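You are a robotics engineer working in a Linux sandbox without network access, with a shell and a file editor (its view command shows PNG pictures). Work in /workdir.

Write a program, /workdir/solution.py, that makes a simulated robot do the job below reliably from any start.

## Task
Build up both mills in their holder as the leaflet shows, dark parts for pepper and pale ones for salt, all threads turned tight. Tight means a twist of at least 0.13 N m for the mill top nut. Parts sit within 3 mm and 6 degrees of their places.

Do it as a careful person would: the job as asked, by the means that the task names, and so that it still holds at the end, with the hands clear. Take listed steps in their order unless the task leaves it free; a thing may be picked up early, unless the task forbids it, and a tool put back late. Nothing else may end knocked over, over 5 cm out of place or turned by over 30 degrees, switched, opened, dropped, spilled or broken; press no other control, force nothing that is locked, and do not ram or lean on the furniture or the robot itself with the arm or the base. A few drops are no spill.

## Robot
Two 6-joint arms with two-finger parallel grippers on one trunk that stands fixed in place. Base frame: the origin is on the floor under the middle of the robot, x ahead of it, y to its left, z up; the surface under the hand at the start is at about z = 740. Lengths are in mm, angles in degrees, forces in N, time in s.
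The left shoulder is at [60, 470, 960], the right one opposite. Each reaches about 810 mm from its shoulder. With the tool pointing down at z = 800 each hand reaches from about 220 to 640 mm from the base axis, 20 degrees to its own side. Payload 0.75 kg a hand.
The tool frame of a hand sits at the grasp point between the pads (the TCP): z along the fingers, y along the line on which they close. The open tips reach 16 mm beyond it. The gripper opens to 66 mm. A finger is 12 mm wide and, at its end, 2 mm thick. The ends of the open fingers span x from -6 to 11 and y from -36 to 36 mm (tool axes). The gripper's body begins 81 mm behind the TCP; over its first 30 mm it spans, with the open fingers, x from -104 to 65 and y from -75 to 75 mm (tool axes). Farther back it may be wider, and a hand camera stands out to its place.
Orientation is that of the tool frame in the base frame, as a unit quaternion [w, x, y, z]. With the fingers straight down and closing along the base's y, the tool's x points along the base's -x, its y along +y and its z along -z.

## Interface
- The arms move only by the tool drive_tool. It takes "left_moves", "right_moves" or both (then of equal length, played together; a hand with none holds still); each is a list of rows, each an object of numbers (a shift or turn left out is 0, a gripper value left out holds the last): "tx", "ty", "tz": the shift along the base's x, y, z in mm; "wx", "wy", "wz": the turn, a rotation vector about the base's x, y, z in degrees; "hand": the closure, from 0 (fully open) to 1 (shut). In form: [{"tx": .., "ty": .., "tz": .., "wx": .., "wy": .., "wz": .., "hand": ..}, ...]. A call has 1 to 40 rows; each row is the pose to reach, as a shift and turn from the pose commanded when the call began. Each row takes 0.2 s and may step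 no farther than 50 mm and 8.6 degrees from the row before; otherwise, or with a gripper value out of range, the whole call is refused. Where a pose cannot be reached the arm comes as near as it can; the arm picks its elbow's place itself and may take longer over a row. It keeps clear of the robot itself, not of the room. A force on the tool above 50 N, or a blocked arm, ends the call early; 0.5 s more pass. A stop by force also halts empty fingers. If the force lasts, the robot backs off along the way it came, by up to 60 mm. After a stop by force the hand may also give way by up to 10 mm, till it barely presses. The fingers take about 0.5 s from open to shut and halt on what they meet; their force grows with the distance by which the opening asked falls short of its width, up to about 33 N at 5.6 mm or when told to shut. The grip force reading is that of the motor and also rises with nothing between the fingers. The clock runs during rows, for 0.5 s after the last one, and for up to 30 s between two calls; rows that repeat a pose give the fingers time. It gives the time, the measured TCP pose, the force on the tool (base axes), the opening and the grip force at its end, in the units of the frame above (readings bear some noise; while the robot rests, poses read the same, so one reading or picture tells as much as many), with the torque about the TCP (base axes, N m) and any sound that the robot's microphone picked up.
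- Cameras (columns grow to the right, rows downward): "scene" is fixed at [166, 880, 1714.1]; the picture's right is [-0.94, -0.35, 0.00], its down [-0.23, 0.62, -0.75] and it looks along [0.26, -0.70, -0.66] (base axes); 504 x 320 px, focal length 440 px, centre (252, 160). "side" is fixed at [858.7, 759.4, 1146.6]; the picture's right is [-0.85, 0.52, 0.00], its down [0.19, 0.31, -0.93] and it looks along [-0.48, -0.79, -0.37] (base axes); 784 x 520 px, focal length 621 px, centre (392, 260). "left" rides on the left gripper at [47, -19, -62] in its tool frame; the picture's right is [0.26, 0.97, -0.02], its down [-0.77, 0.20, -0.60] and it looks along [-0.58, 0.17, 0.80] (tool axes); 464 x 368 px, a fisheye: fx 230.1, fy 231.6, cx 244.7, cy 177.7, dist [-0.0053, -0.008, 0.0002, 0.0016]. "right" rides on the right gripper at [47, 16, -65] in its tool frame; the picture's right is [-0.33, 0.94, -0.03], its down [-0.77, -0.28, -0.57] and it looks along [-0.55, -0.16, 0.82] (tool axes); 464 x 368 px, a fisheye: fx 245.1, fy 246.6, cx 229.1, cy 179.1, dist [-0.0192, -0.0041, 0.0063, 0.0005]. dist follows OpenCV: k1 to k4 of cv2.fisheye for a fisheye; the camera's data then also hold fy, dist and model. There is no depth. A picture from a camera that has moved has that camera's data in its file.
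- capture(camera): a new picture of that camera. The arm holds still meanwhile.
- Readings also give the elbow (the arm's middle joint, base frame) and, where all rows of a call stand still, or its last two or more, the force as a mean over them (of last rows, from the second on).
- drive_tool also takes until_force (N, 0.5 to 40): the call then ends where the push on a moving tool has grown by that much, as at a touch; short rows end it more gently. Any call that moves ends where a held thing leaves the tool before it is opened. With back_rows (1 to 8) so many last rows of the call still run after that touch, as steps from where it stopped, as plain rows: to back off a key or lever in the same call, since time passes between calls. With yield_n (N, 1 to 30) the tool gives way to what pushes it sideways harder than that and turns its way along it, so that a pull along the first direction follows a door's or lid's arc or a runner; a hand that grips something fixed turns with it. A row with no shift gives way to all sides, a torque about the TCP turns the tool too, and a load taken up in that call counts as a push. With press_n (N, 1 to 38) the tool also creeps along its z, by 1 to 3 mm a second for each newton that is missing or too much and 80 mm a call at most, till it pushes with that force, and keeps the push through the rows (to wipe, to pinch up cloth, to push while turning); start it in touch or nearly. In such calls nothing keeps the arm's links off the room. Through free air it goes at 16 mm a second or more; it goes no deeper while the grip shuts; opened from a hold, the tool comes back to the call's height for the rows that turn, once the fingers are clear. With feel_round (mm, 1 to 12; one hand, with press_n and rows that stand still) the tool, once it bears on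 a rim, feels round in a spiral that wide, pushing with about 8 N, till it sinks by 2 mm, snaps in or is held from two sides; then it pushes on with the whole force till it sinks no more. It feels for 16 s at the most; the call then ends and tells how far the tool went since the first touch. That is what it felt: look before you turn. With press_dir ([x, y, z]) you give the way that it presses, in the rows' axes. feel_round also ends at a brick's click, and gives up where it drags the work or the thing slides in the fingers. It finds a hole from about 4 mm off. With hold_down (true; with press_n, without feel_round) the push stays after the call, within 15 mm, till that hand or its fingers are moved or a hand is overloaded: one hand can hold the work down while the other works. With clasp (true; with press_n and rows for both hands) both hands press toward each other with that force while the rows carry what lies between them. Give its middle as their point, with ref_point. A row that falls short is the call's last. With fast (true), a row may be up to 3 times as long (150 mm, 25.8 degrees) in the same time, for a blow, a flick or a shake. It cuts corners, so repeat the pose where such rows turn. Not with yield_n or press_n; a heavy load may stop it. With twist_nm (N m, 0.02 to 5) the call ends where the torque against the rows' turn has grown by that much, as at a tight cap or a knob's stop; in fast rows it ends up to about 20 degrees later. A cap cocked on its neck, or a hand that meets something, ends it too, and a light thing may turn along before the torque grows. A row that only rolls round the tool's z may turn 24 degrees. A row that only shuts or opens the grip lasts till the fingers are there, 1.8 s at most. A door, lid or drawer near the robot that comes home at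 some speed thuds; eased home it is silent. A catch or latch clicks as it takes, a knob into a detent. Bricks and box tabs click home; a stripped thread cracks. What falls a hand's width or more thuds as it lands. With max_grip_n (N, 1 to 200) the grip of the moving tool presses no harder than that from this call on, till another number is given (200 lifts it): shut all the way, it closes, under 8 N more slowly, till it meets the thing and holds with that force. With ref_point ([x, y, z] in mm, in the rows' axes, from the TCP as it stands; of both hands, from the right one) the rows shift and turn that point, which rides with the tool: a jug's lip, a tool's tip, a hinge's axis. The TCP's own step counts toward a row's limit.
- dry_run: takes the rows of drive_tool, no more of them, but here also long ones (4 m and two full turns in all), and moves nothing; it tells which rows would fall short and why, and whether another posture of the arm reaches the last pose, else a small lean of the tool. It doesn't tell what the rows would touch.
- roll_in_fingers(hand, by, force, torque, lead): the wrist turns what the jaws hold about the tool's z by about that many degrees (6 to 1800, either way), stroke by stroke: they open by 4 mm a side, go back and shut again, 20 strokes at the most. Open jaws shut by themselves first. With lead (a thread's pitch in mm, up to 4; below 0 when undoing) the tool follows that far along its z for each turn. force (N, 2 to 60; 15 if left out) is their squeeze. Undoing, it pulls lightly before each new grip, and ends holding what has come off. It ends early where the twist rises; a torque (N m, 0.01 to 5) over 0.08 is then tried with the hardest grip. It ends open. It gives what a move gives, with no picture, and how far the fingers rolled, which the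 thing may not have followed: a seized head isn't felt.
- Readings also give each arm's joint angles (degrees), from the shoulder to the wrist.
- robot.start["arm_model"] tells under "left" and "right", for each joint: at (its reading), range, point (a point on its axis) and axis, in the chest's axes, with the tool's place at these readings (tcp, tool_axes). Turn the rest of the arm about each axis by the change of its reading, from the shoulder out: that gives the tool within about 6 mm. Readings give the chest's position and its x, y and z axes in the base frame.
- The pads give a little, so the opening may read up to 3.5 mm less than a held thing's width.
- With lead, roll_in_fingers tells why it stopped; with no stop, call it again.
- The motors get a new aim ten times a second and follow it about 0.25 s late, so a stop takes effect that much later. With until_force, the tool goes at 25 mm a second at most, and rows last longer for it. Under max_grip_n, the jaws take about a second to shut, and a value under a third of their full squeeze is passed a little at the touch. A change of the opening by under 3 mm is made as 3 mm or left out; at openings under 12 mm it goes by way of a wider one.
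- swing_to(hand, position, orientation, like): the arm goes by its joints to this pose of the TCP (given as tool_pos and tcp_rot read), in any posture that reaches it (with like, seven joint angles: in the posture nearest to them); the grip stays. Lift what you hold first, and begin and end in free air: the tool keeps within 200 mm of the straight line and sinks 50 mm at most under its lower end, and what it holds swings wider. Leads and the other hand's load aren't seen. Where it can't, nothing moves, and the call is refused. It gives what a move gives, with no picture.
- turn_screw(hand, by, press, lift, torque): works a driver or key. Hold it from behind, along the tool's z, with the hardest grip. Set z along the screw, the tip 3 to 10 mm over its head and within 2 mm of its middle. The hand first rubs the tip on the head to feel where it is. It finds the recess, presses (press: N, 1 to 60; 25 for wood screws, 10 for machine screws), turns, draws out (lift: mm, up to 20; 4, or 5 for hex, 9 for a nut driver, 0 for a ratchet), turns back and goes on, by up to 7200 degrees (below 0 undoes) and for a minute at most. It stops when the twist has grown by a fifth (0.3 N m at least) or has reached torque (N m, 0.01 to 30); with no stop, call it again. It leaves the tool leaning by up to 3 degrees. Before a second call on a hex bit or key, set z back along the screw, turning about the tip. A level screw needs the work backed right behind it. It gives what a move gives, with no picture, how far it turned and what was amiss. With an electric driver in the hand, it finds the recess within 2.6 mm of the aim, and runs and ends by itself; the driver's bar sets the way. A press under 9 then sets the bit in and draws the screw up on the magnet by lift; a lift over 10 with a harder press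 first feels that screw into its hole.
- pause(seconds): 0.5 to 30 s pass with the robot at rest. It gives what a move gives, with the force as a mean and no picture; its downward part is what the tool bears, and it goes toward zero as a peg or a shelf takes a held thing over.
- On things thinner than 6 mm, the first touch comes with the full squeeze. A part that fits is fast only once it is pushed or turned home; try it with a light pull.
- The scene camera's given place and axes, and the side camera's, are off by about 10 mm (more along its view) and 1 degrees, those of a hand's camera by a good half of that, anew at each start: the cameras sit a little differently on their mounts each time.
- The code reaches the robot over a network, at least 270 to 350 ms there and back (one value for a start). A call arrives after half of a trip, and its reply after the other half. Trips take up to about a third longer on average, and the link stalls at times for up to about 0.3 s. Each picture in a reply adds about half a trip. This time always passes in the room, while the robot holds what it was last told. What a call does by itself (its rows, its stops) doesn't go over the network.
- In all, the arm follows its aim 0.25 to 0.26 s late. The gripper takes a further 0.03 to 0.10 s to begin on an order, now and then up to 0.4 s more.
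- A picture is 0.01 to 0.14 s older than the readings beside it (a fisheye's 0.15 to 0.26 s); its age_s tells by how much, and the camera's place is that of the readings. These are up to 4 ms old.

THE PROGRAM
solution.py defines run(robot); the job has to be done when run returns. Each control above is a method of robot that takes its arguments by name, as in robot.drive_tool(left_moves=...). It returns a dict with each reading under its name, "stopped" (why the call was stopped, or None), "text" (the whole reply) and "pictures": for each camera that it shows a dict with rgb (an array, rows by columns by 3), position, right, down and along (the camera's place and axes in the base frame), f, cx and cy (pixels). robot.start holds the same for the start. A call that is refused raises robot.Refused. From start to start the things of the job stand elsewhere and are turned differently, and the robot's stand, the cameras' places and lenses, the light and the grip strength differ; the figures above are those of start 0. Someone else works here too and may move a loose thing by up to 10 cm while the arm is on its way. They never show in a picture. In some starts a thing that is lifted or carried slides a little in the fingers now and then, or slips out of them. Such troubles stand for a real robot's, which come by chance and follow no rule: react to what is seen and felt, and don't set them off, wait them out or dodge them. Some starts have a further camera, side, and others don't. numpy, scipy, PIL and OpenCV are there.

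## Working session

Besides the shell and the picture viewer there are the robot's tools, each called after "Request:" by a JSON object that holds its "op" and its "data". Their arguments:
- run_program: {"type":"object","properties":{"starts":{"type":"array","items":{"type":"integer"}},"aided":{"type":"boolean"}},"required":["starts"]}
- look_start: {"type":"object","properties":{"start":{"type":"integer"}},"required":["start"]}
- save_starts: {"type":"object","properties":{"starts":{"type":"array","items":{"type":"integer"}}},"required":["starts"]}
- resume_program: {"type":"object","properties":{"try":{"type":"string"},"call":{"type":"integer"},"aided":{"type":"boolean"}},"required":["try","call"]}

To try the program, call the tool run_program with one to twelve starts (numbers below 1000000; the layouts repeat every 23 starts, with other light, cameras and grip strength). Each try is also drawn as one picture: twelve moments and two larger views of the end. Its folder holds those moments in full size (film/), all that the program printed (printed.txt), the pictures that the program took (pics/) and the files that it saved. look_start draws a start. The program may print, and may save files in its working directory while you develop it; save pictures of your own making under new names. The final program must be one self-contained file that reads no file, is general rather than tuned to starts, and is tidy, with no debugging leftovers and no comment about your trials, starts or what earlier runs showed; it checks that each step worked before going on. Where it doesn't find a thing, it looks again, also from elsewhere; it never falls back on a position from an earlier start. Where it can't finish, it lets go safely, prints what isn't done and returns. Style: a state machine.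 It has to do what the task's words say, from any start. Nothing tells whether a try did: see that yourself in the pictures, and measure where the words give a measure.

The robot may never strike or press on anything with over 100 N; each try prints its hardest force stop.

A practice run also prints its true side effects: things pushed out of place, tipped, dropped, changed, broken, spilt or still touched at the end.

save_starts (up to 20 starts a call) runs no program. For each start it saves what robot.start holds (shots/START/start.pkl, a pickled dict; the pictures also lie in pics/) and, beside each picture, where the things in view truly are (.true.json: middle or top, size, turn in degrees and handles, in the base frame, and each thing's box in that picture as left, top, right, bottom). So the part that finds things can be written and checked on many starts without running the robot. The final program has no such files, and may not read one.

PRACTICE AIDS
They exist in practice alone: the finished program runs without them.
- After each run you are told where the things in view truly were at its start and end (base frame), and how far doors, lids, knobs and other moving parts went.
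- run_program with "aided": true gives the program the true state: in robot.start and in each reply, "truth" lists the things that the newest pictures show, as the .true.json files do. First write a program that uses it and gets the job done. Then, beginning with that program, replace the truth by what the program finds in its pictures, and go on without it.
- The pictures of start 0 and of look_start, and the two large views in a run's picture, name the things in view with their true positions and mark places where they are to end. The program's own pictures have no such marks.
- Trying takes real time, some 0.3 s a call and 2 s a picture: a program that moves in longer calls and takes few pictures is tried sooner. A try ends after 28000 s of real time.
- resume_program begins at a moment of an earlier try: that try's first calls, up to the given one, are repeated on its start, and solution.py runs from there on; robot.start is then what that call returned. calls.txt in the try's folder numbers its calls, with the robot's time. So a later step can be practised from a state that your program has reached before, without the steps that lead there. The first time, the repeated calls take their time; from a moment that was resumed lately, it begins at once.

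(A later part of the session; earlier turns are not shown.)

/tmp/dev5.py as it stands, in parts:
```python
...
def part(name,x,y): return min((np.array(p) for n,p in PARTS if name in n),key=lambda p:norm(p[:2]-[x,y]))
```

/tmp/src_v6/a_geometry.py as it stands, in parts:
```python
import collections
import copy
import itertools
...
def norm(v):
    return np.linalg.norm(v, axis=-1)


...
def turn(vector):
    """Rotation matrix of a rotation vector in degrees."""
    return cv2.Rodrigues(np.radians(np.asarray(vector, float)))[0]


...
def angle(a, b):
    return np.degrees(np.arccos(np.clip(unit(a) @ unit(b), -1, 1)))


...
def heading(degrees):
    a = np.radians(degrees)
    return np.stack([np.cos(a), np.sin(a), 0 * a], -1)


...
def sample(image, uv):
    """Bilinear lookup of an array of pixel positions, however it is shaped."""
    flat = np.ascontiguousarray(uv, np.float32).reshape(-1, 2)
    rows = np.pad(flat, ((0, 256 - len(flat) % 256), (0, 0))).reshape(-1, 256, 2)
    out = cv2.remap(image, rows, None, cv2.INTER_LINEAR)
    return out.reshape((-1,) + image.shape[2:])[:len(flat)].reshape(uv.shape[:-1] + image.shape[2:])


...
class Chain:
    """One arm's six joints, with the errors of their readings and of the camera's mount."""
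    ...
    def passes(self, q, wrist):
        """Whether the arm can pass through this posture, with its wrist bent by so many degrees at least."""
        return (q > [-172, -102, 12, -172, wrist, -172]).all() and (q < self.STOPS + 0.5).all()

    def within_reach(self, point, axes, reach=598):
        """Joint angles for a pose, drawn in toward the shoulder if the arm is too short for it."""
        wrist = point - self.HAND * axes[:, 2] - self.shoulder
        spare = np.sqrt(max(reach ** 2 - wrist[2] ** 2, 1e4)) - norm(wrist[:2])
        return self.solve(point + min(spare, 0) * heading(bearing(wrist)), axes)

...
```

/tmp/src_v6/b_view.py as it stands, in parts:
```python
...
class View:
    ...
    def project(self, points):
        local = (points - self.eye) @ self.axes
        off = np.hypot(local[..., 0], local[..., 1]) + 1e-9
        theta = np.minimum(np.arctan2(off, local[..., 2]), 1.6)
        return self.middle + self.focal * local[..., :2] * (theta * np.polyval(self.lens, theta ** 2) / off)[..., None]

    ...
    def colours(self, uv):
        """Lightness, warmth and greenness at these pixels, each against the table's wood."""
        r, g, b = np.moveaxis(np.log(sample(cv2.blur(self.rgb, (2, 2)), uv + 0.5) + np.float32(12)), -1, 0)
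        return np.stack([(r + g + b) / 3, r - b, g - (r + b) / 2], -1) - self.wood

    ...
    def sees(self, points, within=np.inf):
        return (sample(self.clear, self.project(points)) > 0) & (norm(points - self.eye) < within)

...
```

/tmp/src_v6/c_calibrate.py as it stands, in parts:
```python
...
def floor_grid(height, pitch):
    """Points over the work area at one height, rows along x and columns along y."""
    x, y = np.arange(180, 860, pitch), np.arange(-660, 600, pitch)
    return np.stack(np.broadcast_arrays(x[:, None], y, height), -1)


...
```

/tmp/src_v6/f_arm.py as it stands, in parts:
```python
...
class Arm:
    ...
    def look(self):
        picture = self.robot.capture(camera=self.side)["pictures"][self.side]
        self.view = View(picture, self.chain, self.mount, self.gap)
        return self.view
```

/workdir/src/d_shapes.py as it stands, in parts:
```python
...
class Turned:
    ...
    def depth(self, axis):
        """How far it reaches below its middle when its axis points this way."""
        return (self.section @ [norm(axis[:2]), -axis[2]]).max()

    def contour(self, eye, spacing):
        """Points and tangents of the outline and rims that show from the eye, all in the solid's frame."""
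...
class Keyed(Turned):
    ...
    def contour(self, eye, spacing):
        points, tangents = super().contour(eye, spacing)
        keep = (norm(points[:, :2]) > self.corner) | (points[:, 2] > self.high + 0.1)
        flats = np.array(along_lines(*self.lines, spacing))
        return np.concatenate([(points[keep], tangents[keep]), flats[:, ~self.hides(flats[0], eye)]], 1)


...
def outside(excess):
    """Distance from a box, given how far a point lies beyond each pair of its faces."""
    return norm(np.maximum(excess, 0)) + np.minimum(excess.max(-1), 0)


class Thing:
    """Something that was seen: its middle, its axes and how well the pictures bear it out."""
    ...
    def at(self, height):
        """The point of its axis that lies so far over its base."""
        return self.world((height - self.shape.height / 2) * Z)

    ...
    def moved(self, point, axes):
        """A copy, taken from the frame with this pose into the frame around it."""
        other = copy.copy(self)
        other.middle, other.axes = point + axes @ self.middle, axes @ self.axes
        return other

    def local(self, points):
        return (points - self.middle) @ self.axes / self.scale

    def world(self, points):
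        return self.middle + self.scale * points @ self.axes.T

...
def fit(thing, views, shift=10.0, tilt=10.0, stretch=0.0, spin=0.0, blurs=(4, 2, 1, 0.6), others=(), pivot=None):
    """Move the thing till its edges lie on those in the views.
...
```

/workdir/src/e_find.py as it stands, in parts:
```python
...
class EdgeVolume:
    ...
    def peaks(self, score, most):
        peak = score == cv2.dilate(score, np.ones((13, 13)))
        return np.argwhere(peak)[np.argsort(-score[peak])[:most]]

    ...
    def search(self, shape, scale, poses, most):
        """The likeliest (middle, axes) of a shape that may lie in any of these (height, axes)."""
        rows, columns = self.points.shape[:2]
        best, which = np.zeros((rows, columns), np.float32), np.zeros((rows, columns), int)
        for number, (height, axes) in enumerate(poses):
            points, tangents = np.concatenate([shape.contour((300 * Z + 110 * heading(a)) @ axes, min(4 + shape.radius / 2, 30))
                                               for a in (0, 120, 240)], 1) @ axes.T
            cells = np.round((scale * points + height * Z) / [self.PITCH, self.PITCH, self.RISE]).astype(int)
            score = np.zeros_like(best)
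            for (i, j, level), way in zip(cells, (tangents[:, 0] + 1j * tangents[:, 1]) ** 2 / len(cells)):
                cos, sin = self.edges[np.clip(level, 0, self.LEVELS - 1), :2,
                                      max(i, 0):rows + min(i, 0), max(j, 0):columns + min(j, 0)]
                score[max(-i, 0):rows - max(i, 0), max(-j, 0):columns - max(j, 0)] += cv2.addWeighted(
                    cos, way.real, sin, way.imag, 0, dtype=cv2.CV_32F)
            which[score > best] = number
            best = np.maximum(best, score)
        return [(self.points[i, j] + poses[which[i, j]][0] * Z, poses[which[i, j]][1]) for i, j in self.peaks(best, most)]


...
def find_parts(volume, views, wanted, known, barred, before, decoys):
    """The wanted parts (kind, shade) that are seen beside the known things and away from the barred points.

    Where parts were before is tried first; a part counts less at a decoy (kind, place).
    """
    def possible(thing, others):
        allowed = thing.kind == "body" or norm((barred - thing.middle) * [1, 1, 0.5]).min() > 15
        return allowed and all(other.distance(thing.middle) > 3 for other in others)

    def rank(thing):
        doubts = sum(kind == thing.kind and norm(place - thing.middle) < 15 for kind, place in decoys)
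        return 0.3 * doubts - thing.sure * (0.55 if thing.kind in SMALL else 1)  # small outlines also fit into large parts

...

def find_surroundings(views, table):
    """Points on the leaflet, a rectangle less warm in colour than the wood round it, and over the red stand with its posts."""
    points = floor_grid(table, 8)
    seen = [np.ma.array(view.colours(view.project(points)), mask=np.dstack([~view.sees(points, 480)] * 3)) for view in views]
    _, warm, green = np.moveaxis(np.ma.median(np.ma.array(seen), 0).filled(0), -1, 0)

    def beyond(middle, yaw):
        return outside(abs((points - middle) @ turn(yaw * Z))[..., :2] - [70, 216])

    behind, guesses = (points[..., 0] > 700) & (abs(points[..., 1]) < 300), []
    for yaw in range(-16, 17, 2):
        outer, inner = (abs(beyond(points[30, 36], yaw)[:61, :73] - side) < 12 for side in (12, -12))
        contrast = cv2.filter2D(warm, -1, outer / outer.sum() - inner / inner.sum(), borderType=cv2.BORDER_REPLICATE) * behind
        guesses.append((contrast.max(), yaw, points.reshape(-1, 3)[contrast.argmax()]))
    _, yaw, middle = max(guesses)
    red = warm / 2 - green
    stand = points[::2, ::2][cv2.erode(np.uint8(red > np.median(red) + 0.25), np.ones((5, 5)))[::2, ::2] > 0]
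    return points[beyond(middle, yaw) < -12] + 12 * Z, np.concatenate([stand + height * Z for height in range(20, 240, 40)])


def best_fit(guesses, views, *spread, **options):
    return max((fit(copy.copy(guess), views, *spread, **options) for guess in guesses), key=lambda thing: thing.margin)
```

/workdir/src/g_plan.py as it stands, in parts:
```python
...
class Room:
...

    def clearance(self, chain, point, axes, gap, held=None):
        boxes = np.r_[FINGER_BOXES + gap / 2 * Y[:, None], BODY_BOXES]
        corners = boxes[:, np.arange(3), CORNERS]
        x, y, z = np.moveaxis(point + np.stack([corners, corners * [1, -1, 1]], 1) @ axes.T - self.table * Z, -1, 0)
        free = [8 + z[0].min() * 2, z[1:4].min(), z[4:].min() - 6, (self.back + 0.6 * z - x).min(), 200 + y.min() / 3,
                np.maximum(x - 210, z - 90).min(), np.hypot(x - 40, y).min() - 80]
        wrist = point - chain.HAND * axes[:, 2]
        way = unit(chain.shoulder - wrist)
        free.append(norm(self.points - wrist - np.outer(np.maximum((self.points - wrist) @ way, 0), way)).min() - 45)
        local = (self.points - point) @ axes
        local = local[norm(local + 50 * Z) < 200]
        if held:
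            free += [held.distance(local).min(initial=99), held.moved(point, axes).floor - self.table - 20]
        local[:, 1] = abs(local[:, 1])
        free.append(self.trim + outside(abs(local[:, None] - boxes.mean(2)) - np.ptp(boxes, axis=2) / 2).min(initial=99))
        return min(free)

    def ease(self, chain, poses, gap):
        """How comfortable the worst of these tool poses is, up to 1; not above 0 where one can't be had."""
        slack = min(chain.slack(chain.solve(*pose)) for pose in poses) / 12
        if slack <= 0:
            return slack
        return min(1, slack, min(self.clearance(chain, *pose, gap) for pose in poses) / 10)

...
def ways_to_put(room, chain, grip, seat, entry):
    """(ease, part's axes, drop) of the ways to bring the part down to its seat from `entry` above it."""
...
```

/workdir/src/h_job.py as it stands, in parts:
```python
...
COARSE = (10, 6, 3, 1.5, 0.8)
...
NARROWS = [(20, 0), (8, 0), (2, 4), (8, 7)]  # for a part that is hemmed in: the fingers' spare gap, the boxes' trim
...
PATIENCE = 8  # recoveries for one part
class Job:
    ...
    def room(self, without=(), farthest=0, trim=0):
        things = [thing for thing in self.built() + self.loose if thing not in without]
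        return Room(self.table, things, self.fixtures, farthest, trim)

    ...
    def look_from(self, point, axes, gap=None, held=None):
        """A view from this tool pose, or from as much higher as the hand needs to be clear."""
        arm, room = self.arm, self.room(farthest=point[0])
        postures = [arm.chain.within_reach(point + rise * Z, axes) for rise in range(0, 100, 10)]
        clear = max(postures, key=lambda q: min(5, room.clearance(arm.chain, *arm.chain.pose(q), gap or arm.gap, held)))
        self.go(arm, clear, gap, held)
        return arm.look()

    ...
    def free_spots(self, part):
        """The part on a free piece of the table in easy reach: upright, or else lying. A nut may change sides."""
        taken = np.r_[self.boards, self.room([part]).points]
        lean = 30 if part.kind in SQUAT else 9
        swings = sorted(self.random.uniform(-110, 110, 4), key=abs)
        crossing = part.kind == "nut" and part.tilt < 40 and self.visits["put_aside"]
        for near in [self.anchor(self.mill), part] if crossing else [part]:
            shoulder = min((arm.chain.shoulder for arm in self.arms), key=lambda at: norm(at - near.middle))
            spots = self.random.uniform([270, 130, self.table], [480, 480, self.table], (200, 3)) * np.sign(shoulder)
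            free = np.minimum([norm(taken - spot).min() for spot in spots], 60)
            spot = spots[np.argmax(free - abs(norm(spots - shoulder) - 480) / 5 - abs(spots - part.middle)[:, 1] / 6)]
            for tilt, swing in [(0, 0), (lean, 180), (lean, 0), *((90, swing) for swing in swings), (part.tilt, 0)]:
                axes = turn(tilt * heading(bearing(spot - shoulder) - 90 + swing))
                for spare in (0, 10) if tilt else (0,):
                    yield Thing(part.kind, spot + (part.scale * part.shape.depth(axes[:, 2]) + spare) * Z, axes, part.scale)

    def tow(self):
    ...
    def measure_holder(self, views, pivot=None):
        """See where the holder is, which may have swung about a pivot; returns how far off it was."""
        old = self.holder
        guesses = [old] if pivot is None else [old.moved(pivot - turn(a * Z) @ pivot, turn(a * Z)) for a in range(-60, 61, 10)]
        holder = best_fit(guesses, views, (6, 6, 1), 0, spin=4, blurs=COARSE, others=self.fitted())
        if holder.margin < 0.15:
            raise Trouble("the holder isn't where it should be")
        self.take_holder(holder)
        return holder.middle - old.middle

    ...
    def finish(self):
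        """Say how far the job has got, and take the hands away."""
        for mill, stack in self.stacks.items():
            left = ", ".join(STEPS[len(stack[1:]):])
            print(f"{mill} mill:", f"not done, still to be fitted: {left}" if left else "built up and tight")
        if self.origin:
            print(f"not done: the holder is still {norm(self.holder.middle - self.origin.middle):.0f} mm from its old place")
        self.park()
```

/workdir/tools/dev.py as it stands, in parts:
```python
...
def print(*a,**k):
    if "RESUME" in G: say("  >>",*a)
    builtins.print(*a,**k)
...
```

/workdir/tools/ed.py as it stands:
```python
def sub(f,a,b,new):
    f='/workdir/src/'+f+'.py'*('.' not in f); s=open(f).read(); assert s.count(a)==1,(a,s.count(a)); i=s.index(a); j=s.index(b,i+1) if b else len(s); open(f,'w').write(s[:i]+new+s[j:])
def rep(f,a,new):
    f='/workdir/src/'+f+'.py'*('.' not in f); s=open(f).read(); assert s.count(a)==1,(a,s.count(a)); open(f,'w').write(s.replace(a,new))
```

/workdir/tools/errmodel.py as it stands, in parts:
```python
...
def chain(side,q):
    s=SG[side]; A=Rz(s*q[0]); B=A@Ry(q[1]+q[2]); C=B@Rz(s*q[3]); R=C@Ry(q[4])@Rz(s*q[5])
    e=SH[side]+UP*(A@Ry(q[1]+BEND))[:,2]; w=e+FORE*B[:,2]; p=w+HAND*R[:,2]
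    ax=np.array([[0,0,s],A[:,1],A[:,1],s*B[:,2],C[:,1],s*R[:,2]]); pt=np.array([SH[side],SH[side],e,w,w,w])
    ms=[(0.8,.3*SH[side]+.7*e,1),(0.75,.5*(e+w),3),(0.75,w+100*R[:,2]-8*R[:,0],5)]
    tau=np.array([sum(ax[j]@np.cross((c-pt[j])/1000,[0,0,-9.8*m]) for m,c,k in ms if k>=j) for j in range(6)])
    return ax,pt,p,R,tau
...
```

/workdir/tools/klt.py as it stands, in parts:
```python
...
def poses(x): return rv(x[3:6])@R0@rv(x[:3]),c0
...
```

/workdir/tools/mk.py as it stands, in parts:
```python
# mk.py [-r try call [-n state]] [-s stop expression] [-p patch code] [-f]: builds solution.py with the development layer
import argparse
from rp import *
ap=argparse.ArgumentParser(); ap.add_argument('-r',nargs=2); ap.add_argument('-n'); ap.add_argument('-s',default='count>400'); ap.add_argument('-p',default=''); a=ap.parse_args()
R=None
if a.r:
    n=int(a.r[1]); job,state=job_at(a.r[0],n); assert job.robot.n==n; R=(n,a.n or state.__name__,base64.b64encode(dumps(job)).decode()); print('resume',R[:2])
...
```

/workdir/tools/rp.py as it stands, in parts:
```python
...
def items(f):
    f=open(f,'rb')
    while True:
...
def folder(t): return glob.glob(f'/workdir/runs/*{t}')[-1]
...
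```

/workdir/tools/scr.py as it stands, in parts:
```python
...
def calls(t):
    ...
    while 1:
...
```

```bash
cd /workdir/src; grep -nE '.{121,}' *.py | cut -c1-200; python3 -m pyflakes --version; python3 -m pycodestyle --version
```

```text
e_find.py:49:            points, tangents = np.concatenate([shape.contour((300 * Z + 110 * heading(a)) @ axes, min(4 + shape.radius / 2, 30))
e_find.py:60:        return [(self.points[i, j] + poses[which[i, j]][0] * Z, poses[which[i, j]][1]) for i, j in self.peaks(best, most)]
e_find.py:74:            guesses.append(Thing("holder", (pepper + salt) / 2 - axes @ [0, 5.5, 21.5], axes, before.scale if before else scale))
e_find.py:115:        tones = np.diff(sample(view.tones.mean(2), view.project(spring.world(front[:, None] + heights * Z)))) * np.hanning(59)
e_find.py:211:            thing = fit(Thing(guess.kind, guess.middle, guess.axes, guess.scale), near, 4, tilt, blurs=(3, 2, 1.4, 1, 0.6))
e_find.py:233:        return 0.3 * doubts - thing.sure * (0.55 if thing.kind in SMALL else 1)  # small outlines also fit into large parts
e_find.py:266:    """Points on the leaflet, a rectangle less warm in colour than the wood round it, and over the red stand with its posts."""
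e_find.py:268:    seen = [np.ma.array(view.colours(view.project(points)), mask=np.dstack([~view.sees(points, 480)] * 3)) for view in views]
e_find.py:277:        contrast = cv2.filter2D(warm, -1, outer / outer.sum() - inner / inner.sum(), borderType=cv2.BORDER_REPLICATE) * behind
e_find.py:282:    return points[beyond(middle, yaw) < -12] + 12 * Z, np.concatenate([stand + height * Z for height in range(20, 240, 40)])
f_arm.py:46:        self.command = np.minimum(self.chain.within_reach(np.r_[point[:2], max(point[2], height)], axes), Chain.STOPS - 1)
g_plan.py:62:        free.append(self.trim + outside(abs(local[:, None] - boxes.mean(2)) - np.ptp(boxes, axis=2) / 2).min(initial=99))
g_plan.py:81:                point = np.r_[point[:2], max(point[2], high)] + size * (random.normal(0, 50, 3) + random.uniform(0, 300) * Z)
g_plan.py:88:            needs = [min([16] + [free + 0.15 * max(0, 1 - 2 * size) * norm(point - at) for at, free in tight]) for point, _ in poses]
g_plan.py:89:            if (abs(np.diff([start] + path, axis=0)).max() < 40 and all(chain.passes(q, 6 if level else 0) for q in path)
g_plan.py:141:    liked = [(random.normal(0, 0.03) - abs(grip.pitch - pitch) / 100 - 0.2 * list(heights).index(grip.height), arm, grip)
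g_plan.py:147:            ease += np.mean([max((way[0] for way in ways_to_put(room, arm.chain, grip, seat, entry)), default=0) for seat in seats])
g_plan.py:162:    return [Thing("holder", holder.middle + t * shift + t * (1 - t) * bend, turn(t * spin * Z) @ holder.axes, holder.scale)
g_plan.py:167:    """How much nearer the holder comes to the obstacles than this space, or too near the robot, summed along a track."""
h_job.py:213:        for (spare, trim), count in itertools.product(NARROWS, range(len(near) if self.visits["rearrange"] < 15 else 0)):
h_job.py:239:                    yield Thing(part.kind, spot + (part.scale * part.shape.depth(axes[:, 2]) + spare) * Z, axes, part.scale)
h_job.py:268:        if norm(self.origin.middle - self.holder.middle) < 35 and angle(self.origin.axes[:, 0], self.holder.axes[:, 0]) < 22:
h_job.py:307:        self.measure_holder([self.look_from(holder.middle + axes @ [50, side, -210], axes, 66) for side in (-50, 50)], pivot)
h_job.py:312:        guesses = [old] if pivot is None else [old.moved(pivot - turn(a * Z) @ pivot, turn(a * Z)) for a in range(-60, 61, 10)]
h_job.py:328:        part = best_fit([self.part.moved(up * self.part.axis, np.eye(3)) for up in shifts], views, (3, 3, 2), 4, blurs=COARSE)
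h_job.py:410:        if norm(grip.part.at(grip.height) - 12 * Z) > 15 or not any(ways_to_put(self.room(), arm.chain, grip, seat, entry)):
h_job.py:441:        seen = best_fit(guesses, views, shift, 0, blurs=COARSE, others=[thing for thing in stack if thing is not anchor])
h_job.py:525:        return [self.look_from(*pose, 62) for pose in max(pairs, key=lambda poses: min(0.6, room.ease(arm.chain, poses, 62)))]
h_job.py:573:        self.part = fit(Thing("nut", self.part.middle, np.eye(3), self.part.scale), [arm.look()], (3, 3, 1.5), 0, blurs=COARSE)
h_job.py:594:        """Turn on step by step till the wrist reads the full twist, or keeps reading enough as the holder turns along."""
h_job.py:634:            print(f"not done: the holder is still {norm(self.holder.middle - self.origin.middle):.0f} mm from its old place")
python3.13: No module named pyflakes
python3.13: No module named pycodestyle
```

```bash
cd /workdir/tools; cp -r ../src /tmp/src_v7; python3 - <<'E'
from ed import *
rep('a_geometry.py','import collections\n','''"""Build up the pepper mill and the salt mill in their holder.

The hand cameras survey the table, which also calibrates the arms, and things are found by fitting their
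outlines to the pictures. The holder is slid to where both hands reach it from above, each part is measured
in the fingers and passed over its shaft, the nuts are turned till the wrist reads the twist, and the holder
is slid back. Lengths are in mm and angles in degrees. The state machine, Job, is at the end of the file.
"""
import collections
''')
f='e_find.py'
rep(f,'''            points, tangents = np.concatenate([shape.contour((300 * Z + 110 * heading(a)) @ axes, min(4 + shape.radius / 2, 30))
                                               for a in (0, 120, 240)], 1) @ axes.T
''','''            points, tangents = np.concatenate([shape.contour(eye @ axes, spacing) for eye in eyes], 1) @ axes.T
''')
rep(f,'''        for number, (height, axes) in enumerate(poses):
''','''        eyes, spacing = 300 * Z + 110 * heading(np.array([0, 120, 240])), min(4 + shape.radius / 2, 30)
        for number, (height, axes) in enumerate(poses):
''')
rep(f,'''        return [(self.points[i, j] + poses[which[i, j]][0] * Z, poses[which[i, j]][1]) for i, j in self.peaks(best, most)]
''','''        found = [(self.points[i, j], *poses[which[i, j]]) for i, j in self.peaks(best, most)]
        return [(point + height * Z, axes) for point, height, axes in found]
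''')
rep(f,'''            guesses.append(Thing("holder", (pepper + salt) / 2 - axes @ [0, 5.5, 21.5], axes, before.scale if before else scale))
''','''            middle = (pepper + salt) / 2 - axes @ [0, 5.5, 21.5]
            guesses.append(Thing("holder", middle, axes, before.scale if before else scale))
''')
rep(f,'''        tones = np.diff(sample(view.tones.mean(2), view.project(spring.world(front[:, None] + heights * Z)))) * np.hanning(59)
''','''        uv = view.project(spring.world(front[:, None] + heights * Z))
        tones = np.diff(sample(view.tones.mean(2), uv)) * np.hanning(59)
''')
rep(f,'''            thing = fit(Thing(guess.kind, guess.middle, guess.axes, guess.scale), near, 4, tilt, blurs=(3, 2, 1.4, 1, 0.6))
''','''            thing = Thing(guess.kind, guess.middle, guess.axes, guess.scale)
            thing = fit(thing, near, 4, tilt, blurs=(3, 2, 1.4, 1, 0.6))
''')
rep(f,'''  # small outlines also fit into large parts''','')
rep(f,'''    Where parts were before is tried first; a part counts less at a decoy (kind, place).
''','''    Where parts were before is tried first. A part counts less at a decoy (kind, place), and so does a small one,
    whose outline also fits into large parts.
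''')
sub(f,'def find_surroundings(','def best_fit(','''def find_surroundings(views, table):
    """Points on the leaflet, a rectangle less warm in colour than the wood, and over the red stand with its posts."""
    points = floor_grid(table, 8)
    seen = np.ma.array([view.colours(view.project(points)) for view in views],
                       mask=[np.dstack([~view.sees(points, 480)] * 3) for view in views])
    _, warm, green = np.moveaxis(np.ma.median(seen, 0).filled(0), -1, 0)

    def beyond(middle, yaw):
        return outside(abs((points - middle) @ turn(yaw * Z))[..., :2] - [70, 216])

    behind, guesses = (points[..., 0] > 700) & (abs(points[..., 1]) < 300), []
    for yaw in range(-16, 17, 2):
        outer, inner = (abs(beyond(points[30, 36], yaw)[:61, :73] - side) < 12 for side in (12, -12))
        border = outer / outer.sum() - inner / inner.sum()
        contrast = cv2.filter2D(warm, -1, border, borderType=cv2.BORDER_REPLICATE) * behind
        guesses.append((contrast.max(), yaw, points.reshape(-1, 3)[contrast.argmax()]))
    _, yaw, middle = max(guesses)
    red = warm / 2 - green
    stand = points[::2, ::2][cv2.erode(np.uint8(red > np.median(red) + 0.25), np.ones((5, 5)))[::2, ::2] > 0]
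    return (points[beyond(middle, yaw) < -12] + 12 * Z,
            np.concatenate([stand + height * Z for height in range(20, 240, 40)]))


''')
rep('f_arm.py','''        self.command = np.minimum(self.chain.within_reach(np.r_[point[:2], max(point[2], height)], axes), Chain.STOPS - 1)
        self.astray = False
''','''        above = self.chain.within_reach(np.r_[point[:2], max(point[2], height)], axes)
        self.command, self.astray = np.minimum(above, Chain.STOPS - 1), False
''')
f='g_plan.py'
rep(f,'''        free.append(self.trim + outside(abs(local[:, None] - boxes.mean(2)) - np.ptp(boxes, axis=2) / 2).min(initial=99))
        return min(free)
''','''        excess = abs(local[:, None] - boxes.mean(2)) - np.ptp(boxes, axis=2) / 2
        return min(*free, self.trim + outside(excess).min(initial=99))
''')
rep(f,'''    def clearance(self, chain, point, axes, gap, held=None):
''','''    def clearance(self, chain, point, axes, gap, held=None):
        """How far the hand, the forearm and a held part stay from all this."""
''')
rep(f,'''                point = np.r_[point[:2], max(point[2], high)] + size * (random.normal(0, 50, 3) + random.uniform(0, 300) * Z)
                stops.append(chain.within_reach(point, axes))
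''','''                detour = size * (random.normal(0, 50, 3) + random.uniform(0, 300) * Z)
                stops.append(chain.within_reach(np.r_[point[:2], max(point[2], high)] + detour, axes))
''')
rep(f,'''            needs = [min([16] + [free + 0.15 * max(0, 1 - 2 * size) * norm(point - at) for at, free in tight]) for point, _ in poses]
            if (abs(np.diff([start] + path, axis=0)).max() < 40 and all(chain.passes(q, 6 if level else 0) for q in path)
''','''            widening = 0.15 * max(0, 1 - 2 * size)
            needs = [min([16] + [free + widening * norm(point - at) for at, free in tight]) for point, _ in poses]
            if (abs(np.diff([start] + path, axis=0)).max() < 40
                    and all(chain.passes(q, 6 if level else 0) for q in path)
''')
rep(f,'''    liked = [(random.normal(0, 0.03) - abs(grip.pitch - pitch) / 100 - 0.2 * list(heights).index(grip.height), arm, grip)
             for arm in arms for grip in choices]
''','''    liked = [(random.normal(0, 0.03) - abs(grip.pitch - pitch) / 100 - list(heights).index(grip.height) / 5, arm, grip)
             for arm in arms for grip in choices]
''')
rep(f,'''            ease += np.mean([max((way[0] for way in ways_to_put(room, arm.chain, grip, seat, entry)), default=0) for seat in seats])
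''','''            ease += np.mean([max((way[0] for way in ways_to_put(room, arm.chain, grip, seat, entry)), default=0)
                             for seat in seats])
''')
rep(f,'''    return [Thing("holder", holder.middle + t * shift + t * (1 - t) * bend, turn(t * spin * Z) @ holder.axes, holder.scale)
            for t in np.linspace(0, 1, 11)]
''','''    return [Thing("holder", holder.middle + t * shift + t * (1 - t) * bend, turn(t * spin * Z) @ holder.axes,
                  holder.scale) for t in np.linspace(0, 1, 11)]
''')
rep(f,'''"""How much nearer the holder comes to the obstacles than this space, or too near the robot, summed along a track."""''','''"""How much the holder lacks of this space to the obstacles, and of that to the robot, summed along a track."""''')
f='h_job.py'
rep(f,'''        for (spare, trim), count in itertools.product(NARROWS, range(len(near) if self.visits["rearrange"] < 15 else 0)):
''','''        narrows = NARROWS if self.visits["rearrange"] < 2 * PATIENCE - 1 else []
        for (spare, trim), count in itertools.product(narrows, range(len(near))):
''')
rep(f,'''                for spare in (0, 10) if tilt else (0,):
                    yield Thing(part.kind, spot + (part.scale * part.shape.depth(axes[:, 2]) + spare) * Z, axes, part.scale)
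''','''                resting = spot + part.scale * part.shape.depth(axes[:, 2]) * Z
                for spare in (0, 10) if tilt else (0,):
                    yield Thing(part.kind, resting + spare * Z, axes, part.scale)
''')
rep(f,'''        if norm(self.origin.middle - self.holder.middle) < 35 and angle(self.origin.axes[:, 0], self.holder.axes[:, 0]) < 22:
''','''        origin, holder = self.origin, self.holder
        if norm(origin.middle - holder.middle) < 35 and angle(origin.axes[:, 0], holder.axes[:, 0]) < 22:
''')
rep(f,'''        self.measure_holder([self.look_from(holder.middle + axes @ [50, side, -210], axes, 66) for side in (-50, 50)], pivot)
''','''        views = [self.look_from(holder.middle + axes @ [50, side, -210], axes, 66) for side in (-50, 50)]
        self.measure_holder(views, pivot)
''')
rep(f,'''        old = self.holder
        guesses = [old] if pivot is None else [old.moved(pivot - turn(a * Z) @ pivot, turn(a * Z)) for a in range(-60, 61, 10)]
''','''        old, swings = self.holder, [turn(a * Z) for a in range(-60, 61, 10)]
        guesses = [old] if pivot is None else [old.moved(pivot - swing @ pivot, swing) for swing in swings]
''')
rep(f,'''        part = best_fit([self.part.moved(up * self.part.axis, np.eye(3)) for up in shifts], views, (3, 3, 2), 4, blurs=COARSE)
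''','''        part = best_fit([self.part.shifted(up * self.part.axis) for up in shifts], views, (3, 3, 2), 4, blurs=COARSE)
''')
rep(f,'''        if norm(grip.part.at(grip.height) - 12 * Z) > 15 or not any(ways_to_put(self.room(), arm.chain, grip, seat, entry)):
''','''        slid = norm(grip.part.at(grip.height) - 12 * Z) > 15
        if slid or not any(ways_to_put(self.room(), arm.chain, grip, seat, entry)):
''')
rep(f,'''        seen = best_fit(guesses, views, shift, 0, blurs=COARSE, others=[thing for thing in stack if thing is not anchor])
''','''        seen = best_fit(guesses, views, shift, 0, blurs=COARSE, others=[part for part in stack if part is not anchor])
''')
rep(f,'''        return [self.look_from(*pose, 62) for pose in max(pairs, key=lambda poses: min(0.6, room.ease(arm.chain, poses, 62)))]
''','''        best = max(pairs, key=lambda poses: min(0.6, room.ease(arm.chain, poses, 62)))
        return [self.look_from(*pose, 62) for pose in best]
''')
rep(f,'''        self.part = fit(Thing("nut", self.part.middle, np.eye(3), self.part.scale), [arm.look()], (3, 3, 1.5), 0, blurs=COARSE)
''','''        upright = Thing("nut", self.part.middle, np.eye(3), self.part.scale)
        self.part = fit(upright, [arm.look()], (3, 3, 1.5), 0, blurs=COARSE)
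''')
rep(f,'''"""Turn on step by step till the wrist reads the full twist, or keeps reading enough as the holder turns along."""''','''"""Turn step by step till the wrist reads the full twist, or keeps reading enough as the holder turns along."""''')
rep(f,'''            print(f"not done: the holder is still {norm(self.holder.middle - self.origin.middle):.0f} mm from its old place")''','''            print(f"not done: the holder is {norm(self.holder.middle - self.origin.middle):.0f} mm from its old place")''')
rep('d_shapes.py','''    def local(self, points):''','''    def shifted(self, shift):
        return self.moved(shift, np.eye(3))

    def local(self, points):''')
import re,glob
p='/workdir/src/h_job.py'; s=open(p).read()
s,n=re.subn(r'\.moved\(((?:[^()]|\([^()]*\))*?), np\.eye\(3\)\)',r'.shifted(\1)',s); print(n); open(p,'w').write(s)
E
cd ../src; grep -nE '.{121,}' *.py | cut -c1-200; grep -n "shifted" *.py; cd ../tools; cat fakerun.py; OMP_NUM_THREADS=1 timeout 550 python3 fakerun.py 2>&1 | tail -12 | cut -c1-1500
```

```text
6
d_shapes.py:183:    def shifted(self, shift):
g_plan.py:165:    """A track: the poses of the holder as it is shifted along a curve and turned."""
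h_job.py:78:            stack[:] = [cup] + [part.shifted(cup.middle - stack[0].middle) for part in stack[1:]]
h_job.py:122:        guesses = [held] + [guess.shifted(-down * held.axis) for guess in guesses[::2]
h_job.py:332:        part = best_fit([self.part.shifted(up * self.part.axis) for up in shifts], views, (3, 3, 2), 4, blurs=COARSE)
h_job.py:445:        guesses = [anchor.shifted(up * Z) for up in ((0, -4, 4) if len(views) > 1 else (0,))]
h_job.py:448:            stack[:] = [thing.shifted(seen.middle - anchor.middle) for thing in stack]
h_job.py:493:            along = head.shifted((place - head.middle) * [0.8, 0.8, 0])
h_job.py:543:        askew = fit(seat.shifted(4 * Z), views, 4, 6, blurs=COARSE, others=stack, pivot=0)
from rp import *
job,state=job_at('030_start2',66); job.robot.upto=0
def fake(th,views,*a,**k): th.margin=.5; return th
lib.fit=fake; real=Job.nut_has_caught; Job.nut_has_caught=lambda s:real(s) or 1; lib.coils=lib.glitter=lambda *a:.5; lib.likeness=lambda *a:.8; o=[]
Arm.bear=lambda s,d:s.drive([s.command+[0,0,0,0,.5,0]])
while state and len(o)<170: o.append(state.__name__); state=job.step(state)
print(' '.join(o).replace('choose pick lift aim thread lower check','.').replace('regrip screw tighten','~'),job.robot.n)
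pepper nut: tight, the wrist read 0.30 N m
fetch: the cup isn't in the fingers
fetch: the cup isn't in the fingers
fetch: the cup isn't in the fingers
fetch: the cup isn't in the fingers
fetch: the cup isn't in the fingers
fetch: the cup isn't in the fingers
choose tow choose pick lift aim lower check choose pick lift aim lower check . . . . . . . . . . choose pick lift aim thread regrip screw check regrip tighten check choose fetch recover start survey choose fetch recover start survey choose rearrange pick lift put_aside choose rearrange pick lift put_aside choose fetch recover start survey choose rearrange pick lift put_aside choose rearrange pick lift put_aside choose fetch recover start survey choose rearrange pick lift put_aside choose rearrange pick lift put_aside choose fetch recover start survey choose rearrange pick lift put_aside choose rearrange pick lift put_aside choose fetch recover start survey choose rearrange pick lift put_aside 1411
```

```bash
cd /workdir/tools; python3 mk.py -s 'count>320 or job.visits["recover"]>4'
```

```text
(no output)
```

Request:
{"op": "run_program", "data": {"starts": [31,44,3,4,15,32,35,37], "aided": true}}

```text
start 31: the program ran to its end; ended at 3353 s after 1980 calls; force stops 0; side effects: none; picture: runs/041_start31/film.png
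truly, at the start (base frame, mm): mill holder middle [552.0, -46.0, 759.0], turned 120.0 degrees; pepper grinder shaft middle [634.0, 120.0, 829.0], turned -11.0 degrees; pepper grinder ring middle [449.0, 371.0, 753.0], turned -144.0 degrees; mill spring middle [631.0, 210.0, 766.0], turned -50.0 degrees; pepper mill body middle [583.0, 247.0, 803.0], turned -10.0 degrees; shaft guide middle [491.0, 146.0, 761.0], turned 36.0 degrees; pepper mill head middle [425.0, 129.0, 766.0], turned 74.0 degrees; salt grinder shaft middle [593.0, -248.0, 829.0], turned -81.0 degrees; salt grinder ring middle [384.0, -390.0, 758.0], turned 159.0 degrees; mill spring middle [513.0, -242.0, 766.0], turned -83.0 degrees; salt mill body middle [688.0, -287.0, 769.0], turned -109.0 degrees; shaft guide middle [382.0, -319.0, 759.0], turned 50.0 degrees; salt mill head middle [493.0, -303.0, 770.0], turned -58.0 degrees; mill top nut middle [535.0, 348.0, 754.0], turned 27.0 degrees; mill top nut middle [544.0, -453.0, 754.0], turned 51.0 degrees; parts board middle [506.0, -301.0, 755.0], turned -101.0 degrees
truly, at the end (base frame, mm): mill holder middle [539.0, -51.0, 759.0], turned 120.0 degrees; pepper grinder shaft middle [561.0, -100.0, 836.0], turned 56.0 degrees; pepper grinder ring middle [560.0, -100.0, 774.0], turned 123.0 degrees; pepper mill body middle [561.0, -100.0, 817.0], turned -108.0 degrees; shaft guide middle [509.0, -6.0, 870.0], turned 13.0 degrees; pepper mill head middle [560.0, -100.0, 885.0], turned -170.0 degrees; salt grinder shaft middle [509.0, -7.0, 836.0], turned -4.0 degrees; salt grinder ring middle [508.0, -7.0, 774.0], turned 11.0 degrees; mill spring middle [560.0, -99.0, 794.0], turned -9.0 degrees; salt mill body middle [509.0, -6.0,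 817.0], turned 103.0 degrees; shaft guide middle [561.0, -100.0, 870.0], turned 71.0 degrees; salt mill head middle [509.0, -6.0, 885.0], turned -61.0 degrees; mill top nut middle [509.0, -6.0, 912.0], turned -60.0 degrees; mill top nut middle [561.0, -100.0, 912.0], turned 139.0 degrees; parts board middle [510.0, -307.0, 755.0], turned -100.0 degrees; parts board middle [563.0, 192.0, 755.0], turned -93.0 degrees
pick: the spring isn't in the fingers
choose: a spring isn't to be seen
aim: no clear way for the hand
aim: the shaft isn't where it was
pick: the guide isn't in the fingers
pick: the nut isn't where it was
salt nut: tight, the wrist read 0.30 N m
pepper nut: tight, the wrist read 0.30 N m
pepper mill: built up and tight
salt mill: built up and tight

start 44: the program ran to its end; ended at 1809 s after 1084 calls; force stops 0; side effects: none; picture: runs/041_start44/film.png
truly, at the start (base frame, mm): mill holder middle [543.0, -114.0, 758.0], turned 36.0 degrees; pepper grinder shaft middle [630.0, 53.0, 829.0], turned 46.0 degrees; pepper grinder ring middle [443.0, -315.0, 759.0], turned -75.0 degrees; mill spring middle [485.0, 279.0, 757.0], turned 169.0 degrees; pepper mill body middle [647.0, 281.0, 795.0], turned 125.0 degrees; shaft guide middle [520.0, 73.0, 759.0], turned -105.0 degrees; pepper mill head middle [563.0, 117.0, 769.0], turned 171.0 degrees; salt grinder shaft middle [615.0, -341.0, 829.0], turned -96.0 degrees; salt grinder ring middle [471.0, 11.0, 759.0], turned 166.0 degrees; mill spring middle [484.0, -312.0, 765.0], turned -26.0 degrees; salt mill body middle [626.0, -397.0, 803.0], turned -145.0 degrees; shaft guide middle [541.0, -373.0, 759.0], turned -149.0 degrees; salt mill head middle [416.0, -387.0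, 769.0], turned 147.0 degrees; mill top nut middle [434.0, 98.0, 760.0], turned -78.0 degrees; mill top nut middle [531.0, -300.0, 760.0], turned 107.0 degrees; parts board middle [544.0, 111.0, 754.0], turned -82.0 degrees
truly, at the end (base frame, mm): mill holder middle [539.0, -111.0, 758.0], turned 36.0 degrees; pepper grinder shaft middle [492.0, -140.0, 836.0], turned 92.0 degrees; pepper grinder ring middle [492.0, -139.0, 773.0], turned 20.0 degrees; mill spring middle [579.0, -75.0, 793.0], turned 143.0 degrees; pepper mill body middle [491.0, -140.0, 817.0], turned 55.0 degrees; shaft guide middle [491.0, -139.0, 871.0], turned -157.0 degrees; pepper mill head middle [491.0, -139.0, 886.0], turned 141.0 degrees; salt grinder shaft middle [579.0, -75.0, 836.0], turned 32.0 degrees; salt grinder ring middle [579.0, -75.0, 773.0], turned 155.0 degrees; mill spring middle [492.0, -140.0, 793.0], turned 124.0 degrees; salt mill body middle [578.0, -75.0, 817.0], turned -98.0 degrees; shaft guide middle [579.0, -76.0, 871.0], turned -142.0 degrees; salt mill head middle [579.0, -76.0, 886.0], turned 120.0 degrees; mill top nut middle [579.0, -75.0, 914.0], turned -101.0 degrees; mill top nut middle [492.0, -140.0, 914.0], turned 9.0 degrees; parts board middle [530.0, -399.0, 754.0], turned -97.0 degrees
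pepper nut: tight, the wrist read 0.34 N m
salt nut: tight, the wrist read 0.37 N m
pepper mill: built up and tight
salt mill: built up and tight

start 3: the program ran to its end; ended at 1784 s after 1083 calls; force stops 0; side effects: none; picture: runs/041_start3/film.png
truly, at the start (base frame, mm): mill holder middle [494.0, -87.0, 745.0], turned 32.0 degrees; pepper grinder shaft middle [582.0, 99.0, 815.0], turned 173.0 degrees; pepper grinder ring middle [482.0, -276.0, 746.0], turned -177.0 degrees; mill spring middle [428.0, 322.0, 744.0], turned 0.0 degrees; pepper mill body middle [410.0, 147.0, 789.0], turned -74.0 degrees; shaft guide middle [535.0, 316.0, 738.0], turned 24.0 degrees; pepper mill head middle [382.0, 268.0, 753.0], turned -22.0 degrees; salt grinder shaft middle [586.0, -276.0, 815.0], turned -122.0 degrees; salt grinder ring middle [560.0, 155.0, 746.0], turned 25.0 degrees; mill spring middle [576.0, -443.0, 752.0], turned 47.0 degrees; salt mill body middle [618.0, -376.0, 789.0], turned -172.0 degrees; shaft guide middle [434.0, -368.0, 746.0], turned 57.0 degrees; salt mill head middle [507.0, -393.0, 755.0], turned 82.0 degrees; mill top nut middle [478.0, 168.0, 747.0], turned -69.0 degrees; mill top nut middle [382.0, -455.0, 739.0], turned -80.0 degrees; parts board middle [507.0, 169.0, 741.0], turned -92.0 degrees
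truly, at the end (base frame, mm): mill holder middle [484.0, -83.0, 745.0], turned 34.0 degrees; pepper grinder shaft middle [437.0, -110.0, 822.0], turned 150.0 degrees; pepper grinder ring middle [437.0, -109.0, 759.0], turned -105.0 degrees; mill spring middle [436.0, -110.0, 780.0], turned 32.0 degrees; pepper mill body middle [437.0, -110.0, 803.0], turned -10.0 degrees; shaft guide middle [436.0, -110.0, 857.0], turned -130.0 degrees; pepper mill head middle [436.0, -110.0, 872.0], turned -103.0 degrees; salt grinder shaft middle [526.0, -49.0, 822.0], turned 30.0 degrees; salt grinder ring middle [525.0, -48.0, 759.0], turned -13.0 degrees; mill spring middle [526.0, -48.0, 780.0], turned 96.0 degrees; salt mill body middle [525.0, -49.0, 803.0], turned -165.0 degrees; shaft guide middle [525.0, -48.0, 857.0], turned 156.0 degrees; salt mill head middle [526.0, -48.0, 872.0], turned -159.0 degrees; mill top nut middle [526.0, -49.0, 899.0], turned 94.0 degrees; mill top nut middle [437.0, -110.0, 899.0], turned -174.0 degrees; parts board middle [515.0, -353.0, 741.0], turned -82.0 degrees
pick: the ring isn't in the fingers
salt nut: tight, the wrist read 0.41 N m
pepper nut: tight, the wrist read 0.36 N m
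pepper mill: built up and tight
salt mill: built up and tight

start 4: the simulator could not run this start; take another

start 15: the simulator could not run this start; take another

start 32: the program ran to its end; ended at 1586 s after 931 calls; force stops 0; side effects: none; picture: runs/041_start32/film.png
truly, at the start (base frame, mm): mill holder middle [534.0, -18.0, 764.0], turned 158.0 degrees; pepper grinder shaft middle [595.0, 180.0, 833.0], turned -36.0 degrees; pepper grinder ring middle [483.0, 381.0, 757.0], turned -1.0 degrees; mill spring middle [421.0, 185.0, 771.0], turned -104.0 degrees; pepper mill body middle [372.0, 363.0, 800.0], turned 110.0 degrees; shaft guide middle [453.0, 307.0, 765.0], turned 51.0 degrees; pepper mill head middle [471.0, 222.0, 774.0], turned 124.0 degrees; salt grinder shaft middle [622.0, -232.0, 833.0], turned 57.0 degrees; salt grinder ring middle [668.0, -380.0, 757.0], turned -178.0 degrees; mill spring middle [625.0, -303.0, 771.0], turned 38.0 degrees; salt mill body middle [557.0, -384.0, 807.0], turned -122.0 degrees; shaft guide middle [459.0, -222.0, 765.0], turned 126.0 degrees; salt mill head middle [531.0, -300.0, 774.0], turned -175.0 degrees; mill top nut middle [427.0, 110.0, 766.0], turned -18.0 degrees; mill top nut middle [414.0, -250.0, 759.0], turned 74.0 degrees; parts board middle [543.0, -293.0, 760.0], turned -94.0 degrees
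truly, at the end (base frame, mm): mill holder middle [533.0, -23.0, 764.0], turned 158.0 degrees; pepper grinder shaft middle [580.0, -47.0, 839.0], turned -87.0 degrees; pepper grinder ring middle [579.0, -47.0, 778.0], turned 110.0 degrees; mill spring middle [483.0, -7.0, 798.0], turned -122.0 degrees; pepper mill body middle [581.0, -46.0, 821.0], turned -11.0 degrees; shaft guide middle [483.0, -7.0, 873.0], turned 19.0 degrees; pepper mill head middle [580.0, -46.0, 887.0], turned 26.0 degrees; salt grinder shaft middle [483.0, -8.0, 839.0], turned 93.0 degrees; salt grinder ring middle [482.0, -7.0, 778.0], turned -168.0 degrees; mill spring middle [580.0, -47.0, 798.0], turned 123.0 degrees; salt mill body middle [482.0, -8.0, 821.0], turned -129.0 degrees; shaft guide middle [580.0, -46.0, 873.0], turned -178.0 degrees; salt mill head middle [483.0, -7.0, 887.0], turned -65.0 degrees; mill top nut middle [483.0, -8.0, 914.0], turned -7.0 degrees; mill top nut middle [580.0, -47.0, 914.0], turned -110.0 degrees; parts board middle [507.0, 228.0, 760.0], turned -77.0 degrees
salt nut: tight, the wrist read 0.46 N m
pepper nut: tight, the wrist read 0.45 N m
pepper mill: built up and tight
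salt mill: built up and tight

start 35: the program ran to its end; ended at 1638 s after 986 calls; force stops 0; side effects: none; picture: runs/041_start35/film.png
truly, at the start (base frame, mm): mill holder middle [511.0, -68.0, 750.0], turned -93.0 degrees; pepper grinder shaft middle [574.0, 104.0, 820.0], turned -134.0 degrees; pepper grinder ring middle [607.0, 320.0, 744.0], turned 69.0 degrees; mill spring middle [402.0, 330.0, 749.0], turned 127.0 degrees; pepper mill body middle [497.0, 277.0, 794.0], turned 99.0 degrees; shaft guide middle [411.0, 120.0, 752.0], turned -116.0 degrees; pepper mill head middle [412.0, 261.0, 761.0], turned 140.0 degrees; salt grinder shaft middle [591.0, -308.0, 820.0], turned 92.0 degrees; salt grinder ring middle [535.0, -315.0, 751.0], turned 69.0 degrees; mill spring middle [479.0, -462.0, 757.0], turned 11.0 degrees; salt mill body middle [588.0, -469.0, 794.0], turned -35.0 degrees; shaft guide middle [434.0, -286.0, 752.0], turned 151.0 degrees; salt mill head middle [464.0, -409.0, 761.0], turned -45.0 degrees; mill top nut middle [450.0, 147.0, 752.0], turned -20.0 degrees; mill top nut middle [496.0, -264.0, 752.0], turned -144.0 degrees; parts board middle [504.0, -359.0, 746.0], turned -102.0 degrees
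truly, at the end (base frame, mm): mill holder middle [502.0, -63.0, 750.0], turned -90.0 degrees; pepper grinder shaft middle [507.0, -10.0, 827.0], turned 145.0 degrees; pepper grinder ring middle [506.0, -11.0, 765.0], turned 10.0 degrees; mill spring middle [506.0, -10.0, 785.0], turned 33.0 degrees; pepper mill body middle [507.0, -10.0, 808.0], turned 99.0 degrees; shaft guide middle [507.0, -116.0, 861.0], turned -49.0 degrees; pepper mill head middle [507.0, -11.0, 875.0], turned 80.0 degrees; salt grinder shaft middle [507.0, -116.0, 827.0], turned -154.0 degrees; salt grinder ring middle [507.0, -116.0, 765.0], turned 145.0 degrees; salt mill body middle [507.0, -117.0, 808.0], turned 11.0 degrees; shaft guide middle [507.0, -11.0, 861.0], turned -122.0 degrees; salt mill head middle [507.0, -116.0, 875.0], turned -17.0 degrees; mill top nut middle [507.0, -10.0, 902.0], turned 14.0 degrees; mill top nut middle [507.0, -116.0, 902.0], turned 37.0 degrees; parts board middle [504.0, -359.0, 746.0], turned -102.0 degrees; parts board middle [508.0, 181.0, 746.0], turned -98.0 degrees
pepper nut: tight, the wrist read 0.36 N m
pick: the nut isn't where it was
salt nut: tight, the wrist read 0.40 N m
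pepper mill: built up and tight
salt mill: built up and tight

start 37: the program ran to its end; ended at 1588 s after 953 calls; force stops 0; side effects: none; picture: runs/041_start37/film.png
truly, at the start (base frame, mm): mill holder middle [519.0, -34.0, 759.0], turned -178.0 degrees; pepper grinder shaft middle [624.0, 131.0, 828.0], turned 38.0 degrees; pepper grinder ring middle [641.0, -326.0, 760.0], turned -108.0 degrees; mill spring middle [533.0, 181.0, 765.0], turned 99.0 degrees; pepper mill body middle [623.0, 263.0, 802.0], turned -100.0 degrees; shaft guide middle [579.0, 186.0, 760.0], turned 64.0 degrees; pepper mill head middle [430.0, 275.0, 769.0], turned -107.0 degrees; salt grinder shaft middle [629.0, -239.0, 828.0], turned 60.0 degrees; salt grinder ring middle [499.0, -326.0, 760.0], turned 17.0 degrees; mill spring middle [580.0, -257.0, 765.0], turned 150.0 degrees; salt mill body middle [687.0, -297.0, 802.0], turned -86.0 degrees; shaft guide middle [491.0, 145.0, 760.0], turned 135.0 degrees; salt mill head middle [514.0, -216.0, 769.0], turned 27.0 degrees; mill top nut middle [449.0, 221.0, 761.0], turned 55.0 degrees; mill top nut middle [520.0, -432.0, 753.0], turned -24.0 degrees; parts board middle [545.0, 193.0, 755.0], turned -86.0 degrees
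truly, at the end (base frame, mm): mill holder middle [522.0, -33.0, 759.0], turned -171.0 degrees; pepper grinder shaft middle [575.0, -30.0, 834.0], turned -55.0 degrees; pepper grinder ring middle [574.0, -29.0, 773.0], turned -54.0 degrees; mill spring middle [470.0, -45.0, 793.0], turned 34.0 degrees; pepper mill body middle [574.0, -30.0, 815.0], turned -149.0 degrees; shaft guide middle [574.0, -29.0, 868.0], turned -29.0 degrees; pepper mill head middle [575.0, -29.0, 883.0], turned -68.0 degrees; salt grinder shaft middle [471.0, -46.0, 834.0], turned -116.0 degrees; salt grinder ring middle [470.0, -46.0, 773.0], turned 177.0 degrees; mill spring middle [574.0, -29.0, 793.0], turned -150.0 degrees; salt mill body middle [471.0, -46.0, 815.0], turned -2.0 degrees; shaft guide middle [471.0, -46.0, 868.0], turned 99.0 degrees; salt mill head middle [471.0, -46.0, 883.0], turned 51.0 degrees; mill top nut middle [471.0, -46.0, 909.0], turned 34.0 degrees; mill top nut middle [575.0, -30.0, 909.0], turned 147.0 degrees; parts board middle [582.0, -292.0, 755.0], turned -82.0 degrees
salt nut: tight, the wrist read 0.31 N m
pepper nut: tight, the wrist read 0.33 N m
pepper mill: built up and tight
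salt mill: built up and tight
```

```bash
cd /workdir; ls runs | grep -E 'start(4|15)$'; ls -la runs/041_start4 runs/041_start15 2>&1 | head -30; tools/py <<'E'
for t in ('041_start31','041_start35'):
    last={}
    for n,name,kw,r in items(folder(t)+'/calls.pkl'):
        T=[u for u in r.get('truth') or [] if 'spring' in u['name']]
        if len(T)==2: last=(n,[(u['centre'],u.get('tilt')) for u in T],[u['centre'] for u in r['truth'] if 'grinder shaft' in u['name']])
    print(t,n,last)
E
```

```text
ls: cannot access 'runs/041_start4': No such file or directory
ls: cannot access 'runs/041_start15': No such file or directory
041_start31 1980 (1047, [([307.0, 50.0, 794.0], 0), ([318.0, -57.0, 794.0], 0)], [[319.0, -56.0, 836.0], [308.0, 50.0, 836.0]])
041_start35 986 (393, [([276.0, 46.0, 785.0], 0), ([269.0, -60.0, 785.0], 0)], [[277.0, 46.0, 827.0], [270.0, -59.0, 827.0]])
```

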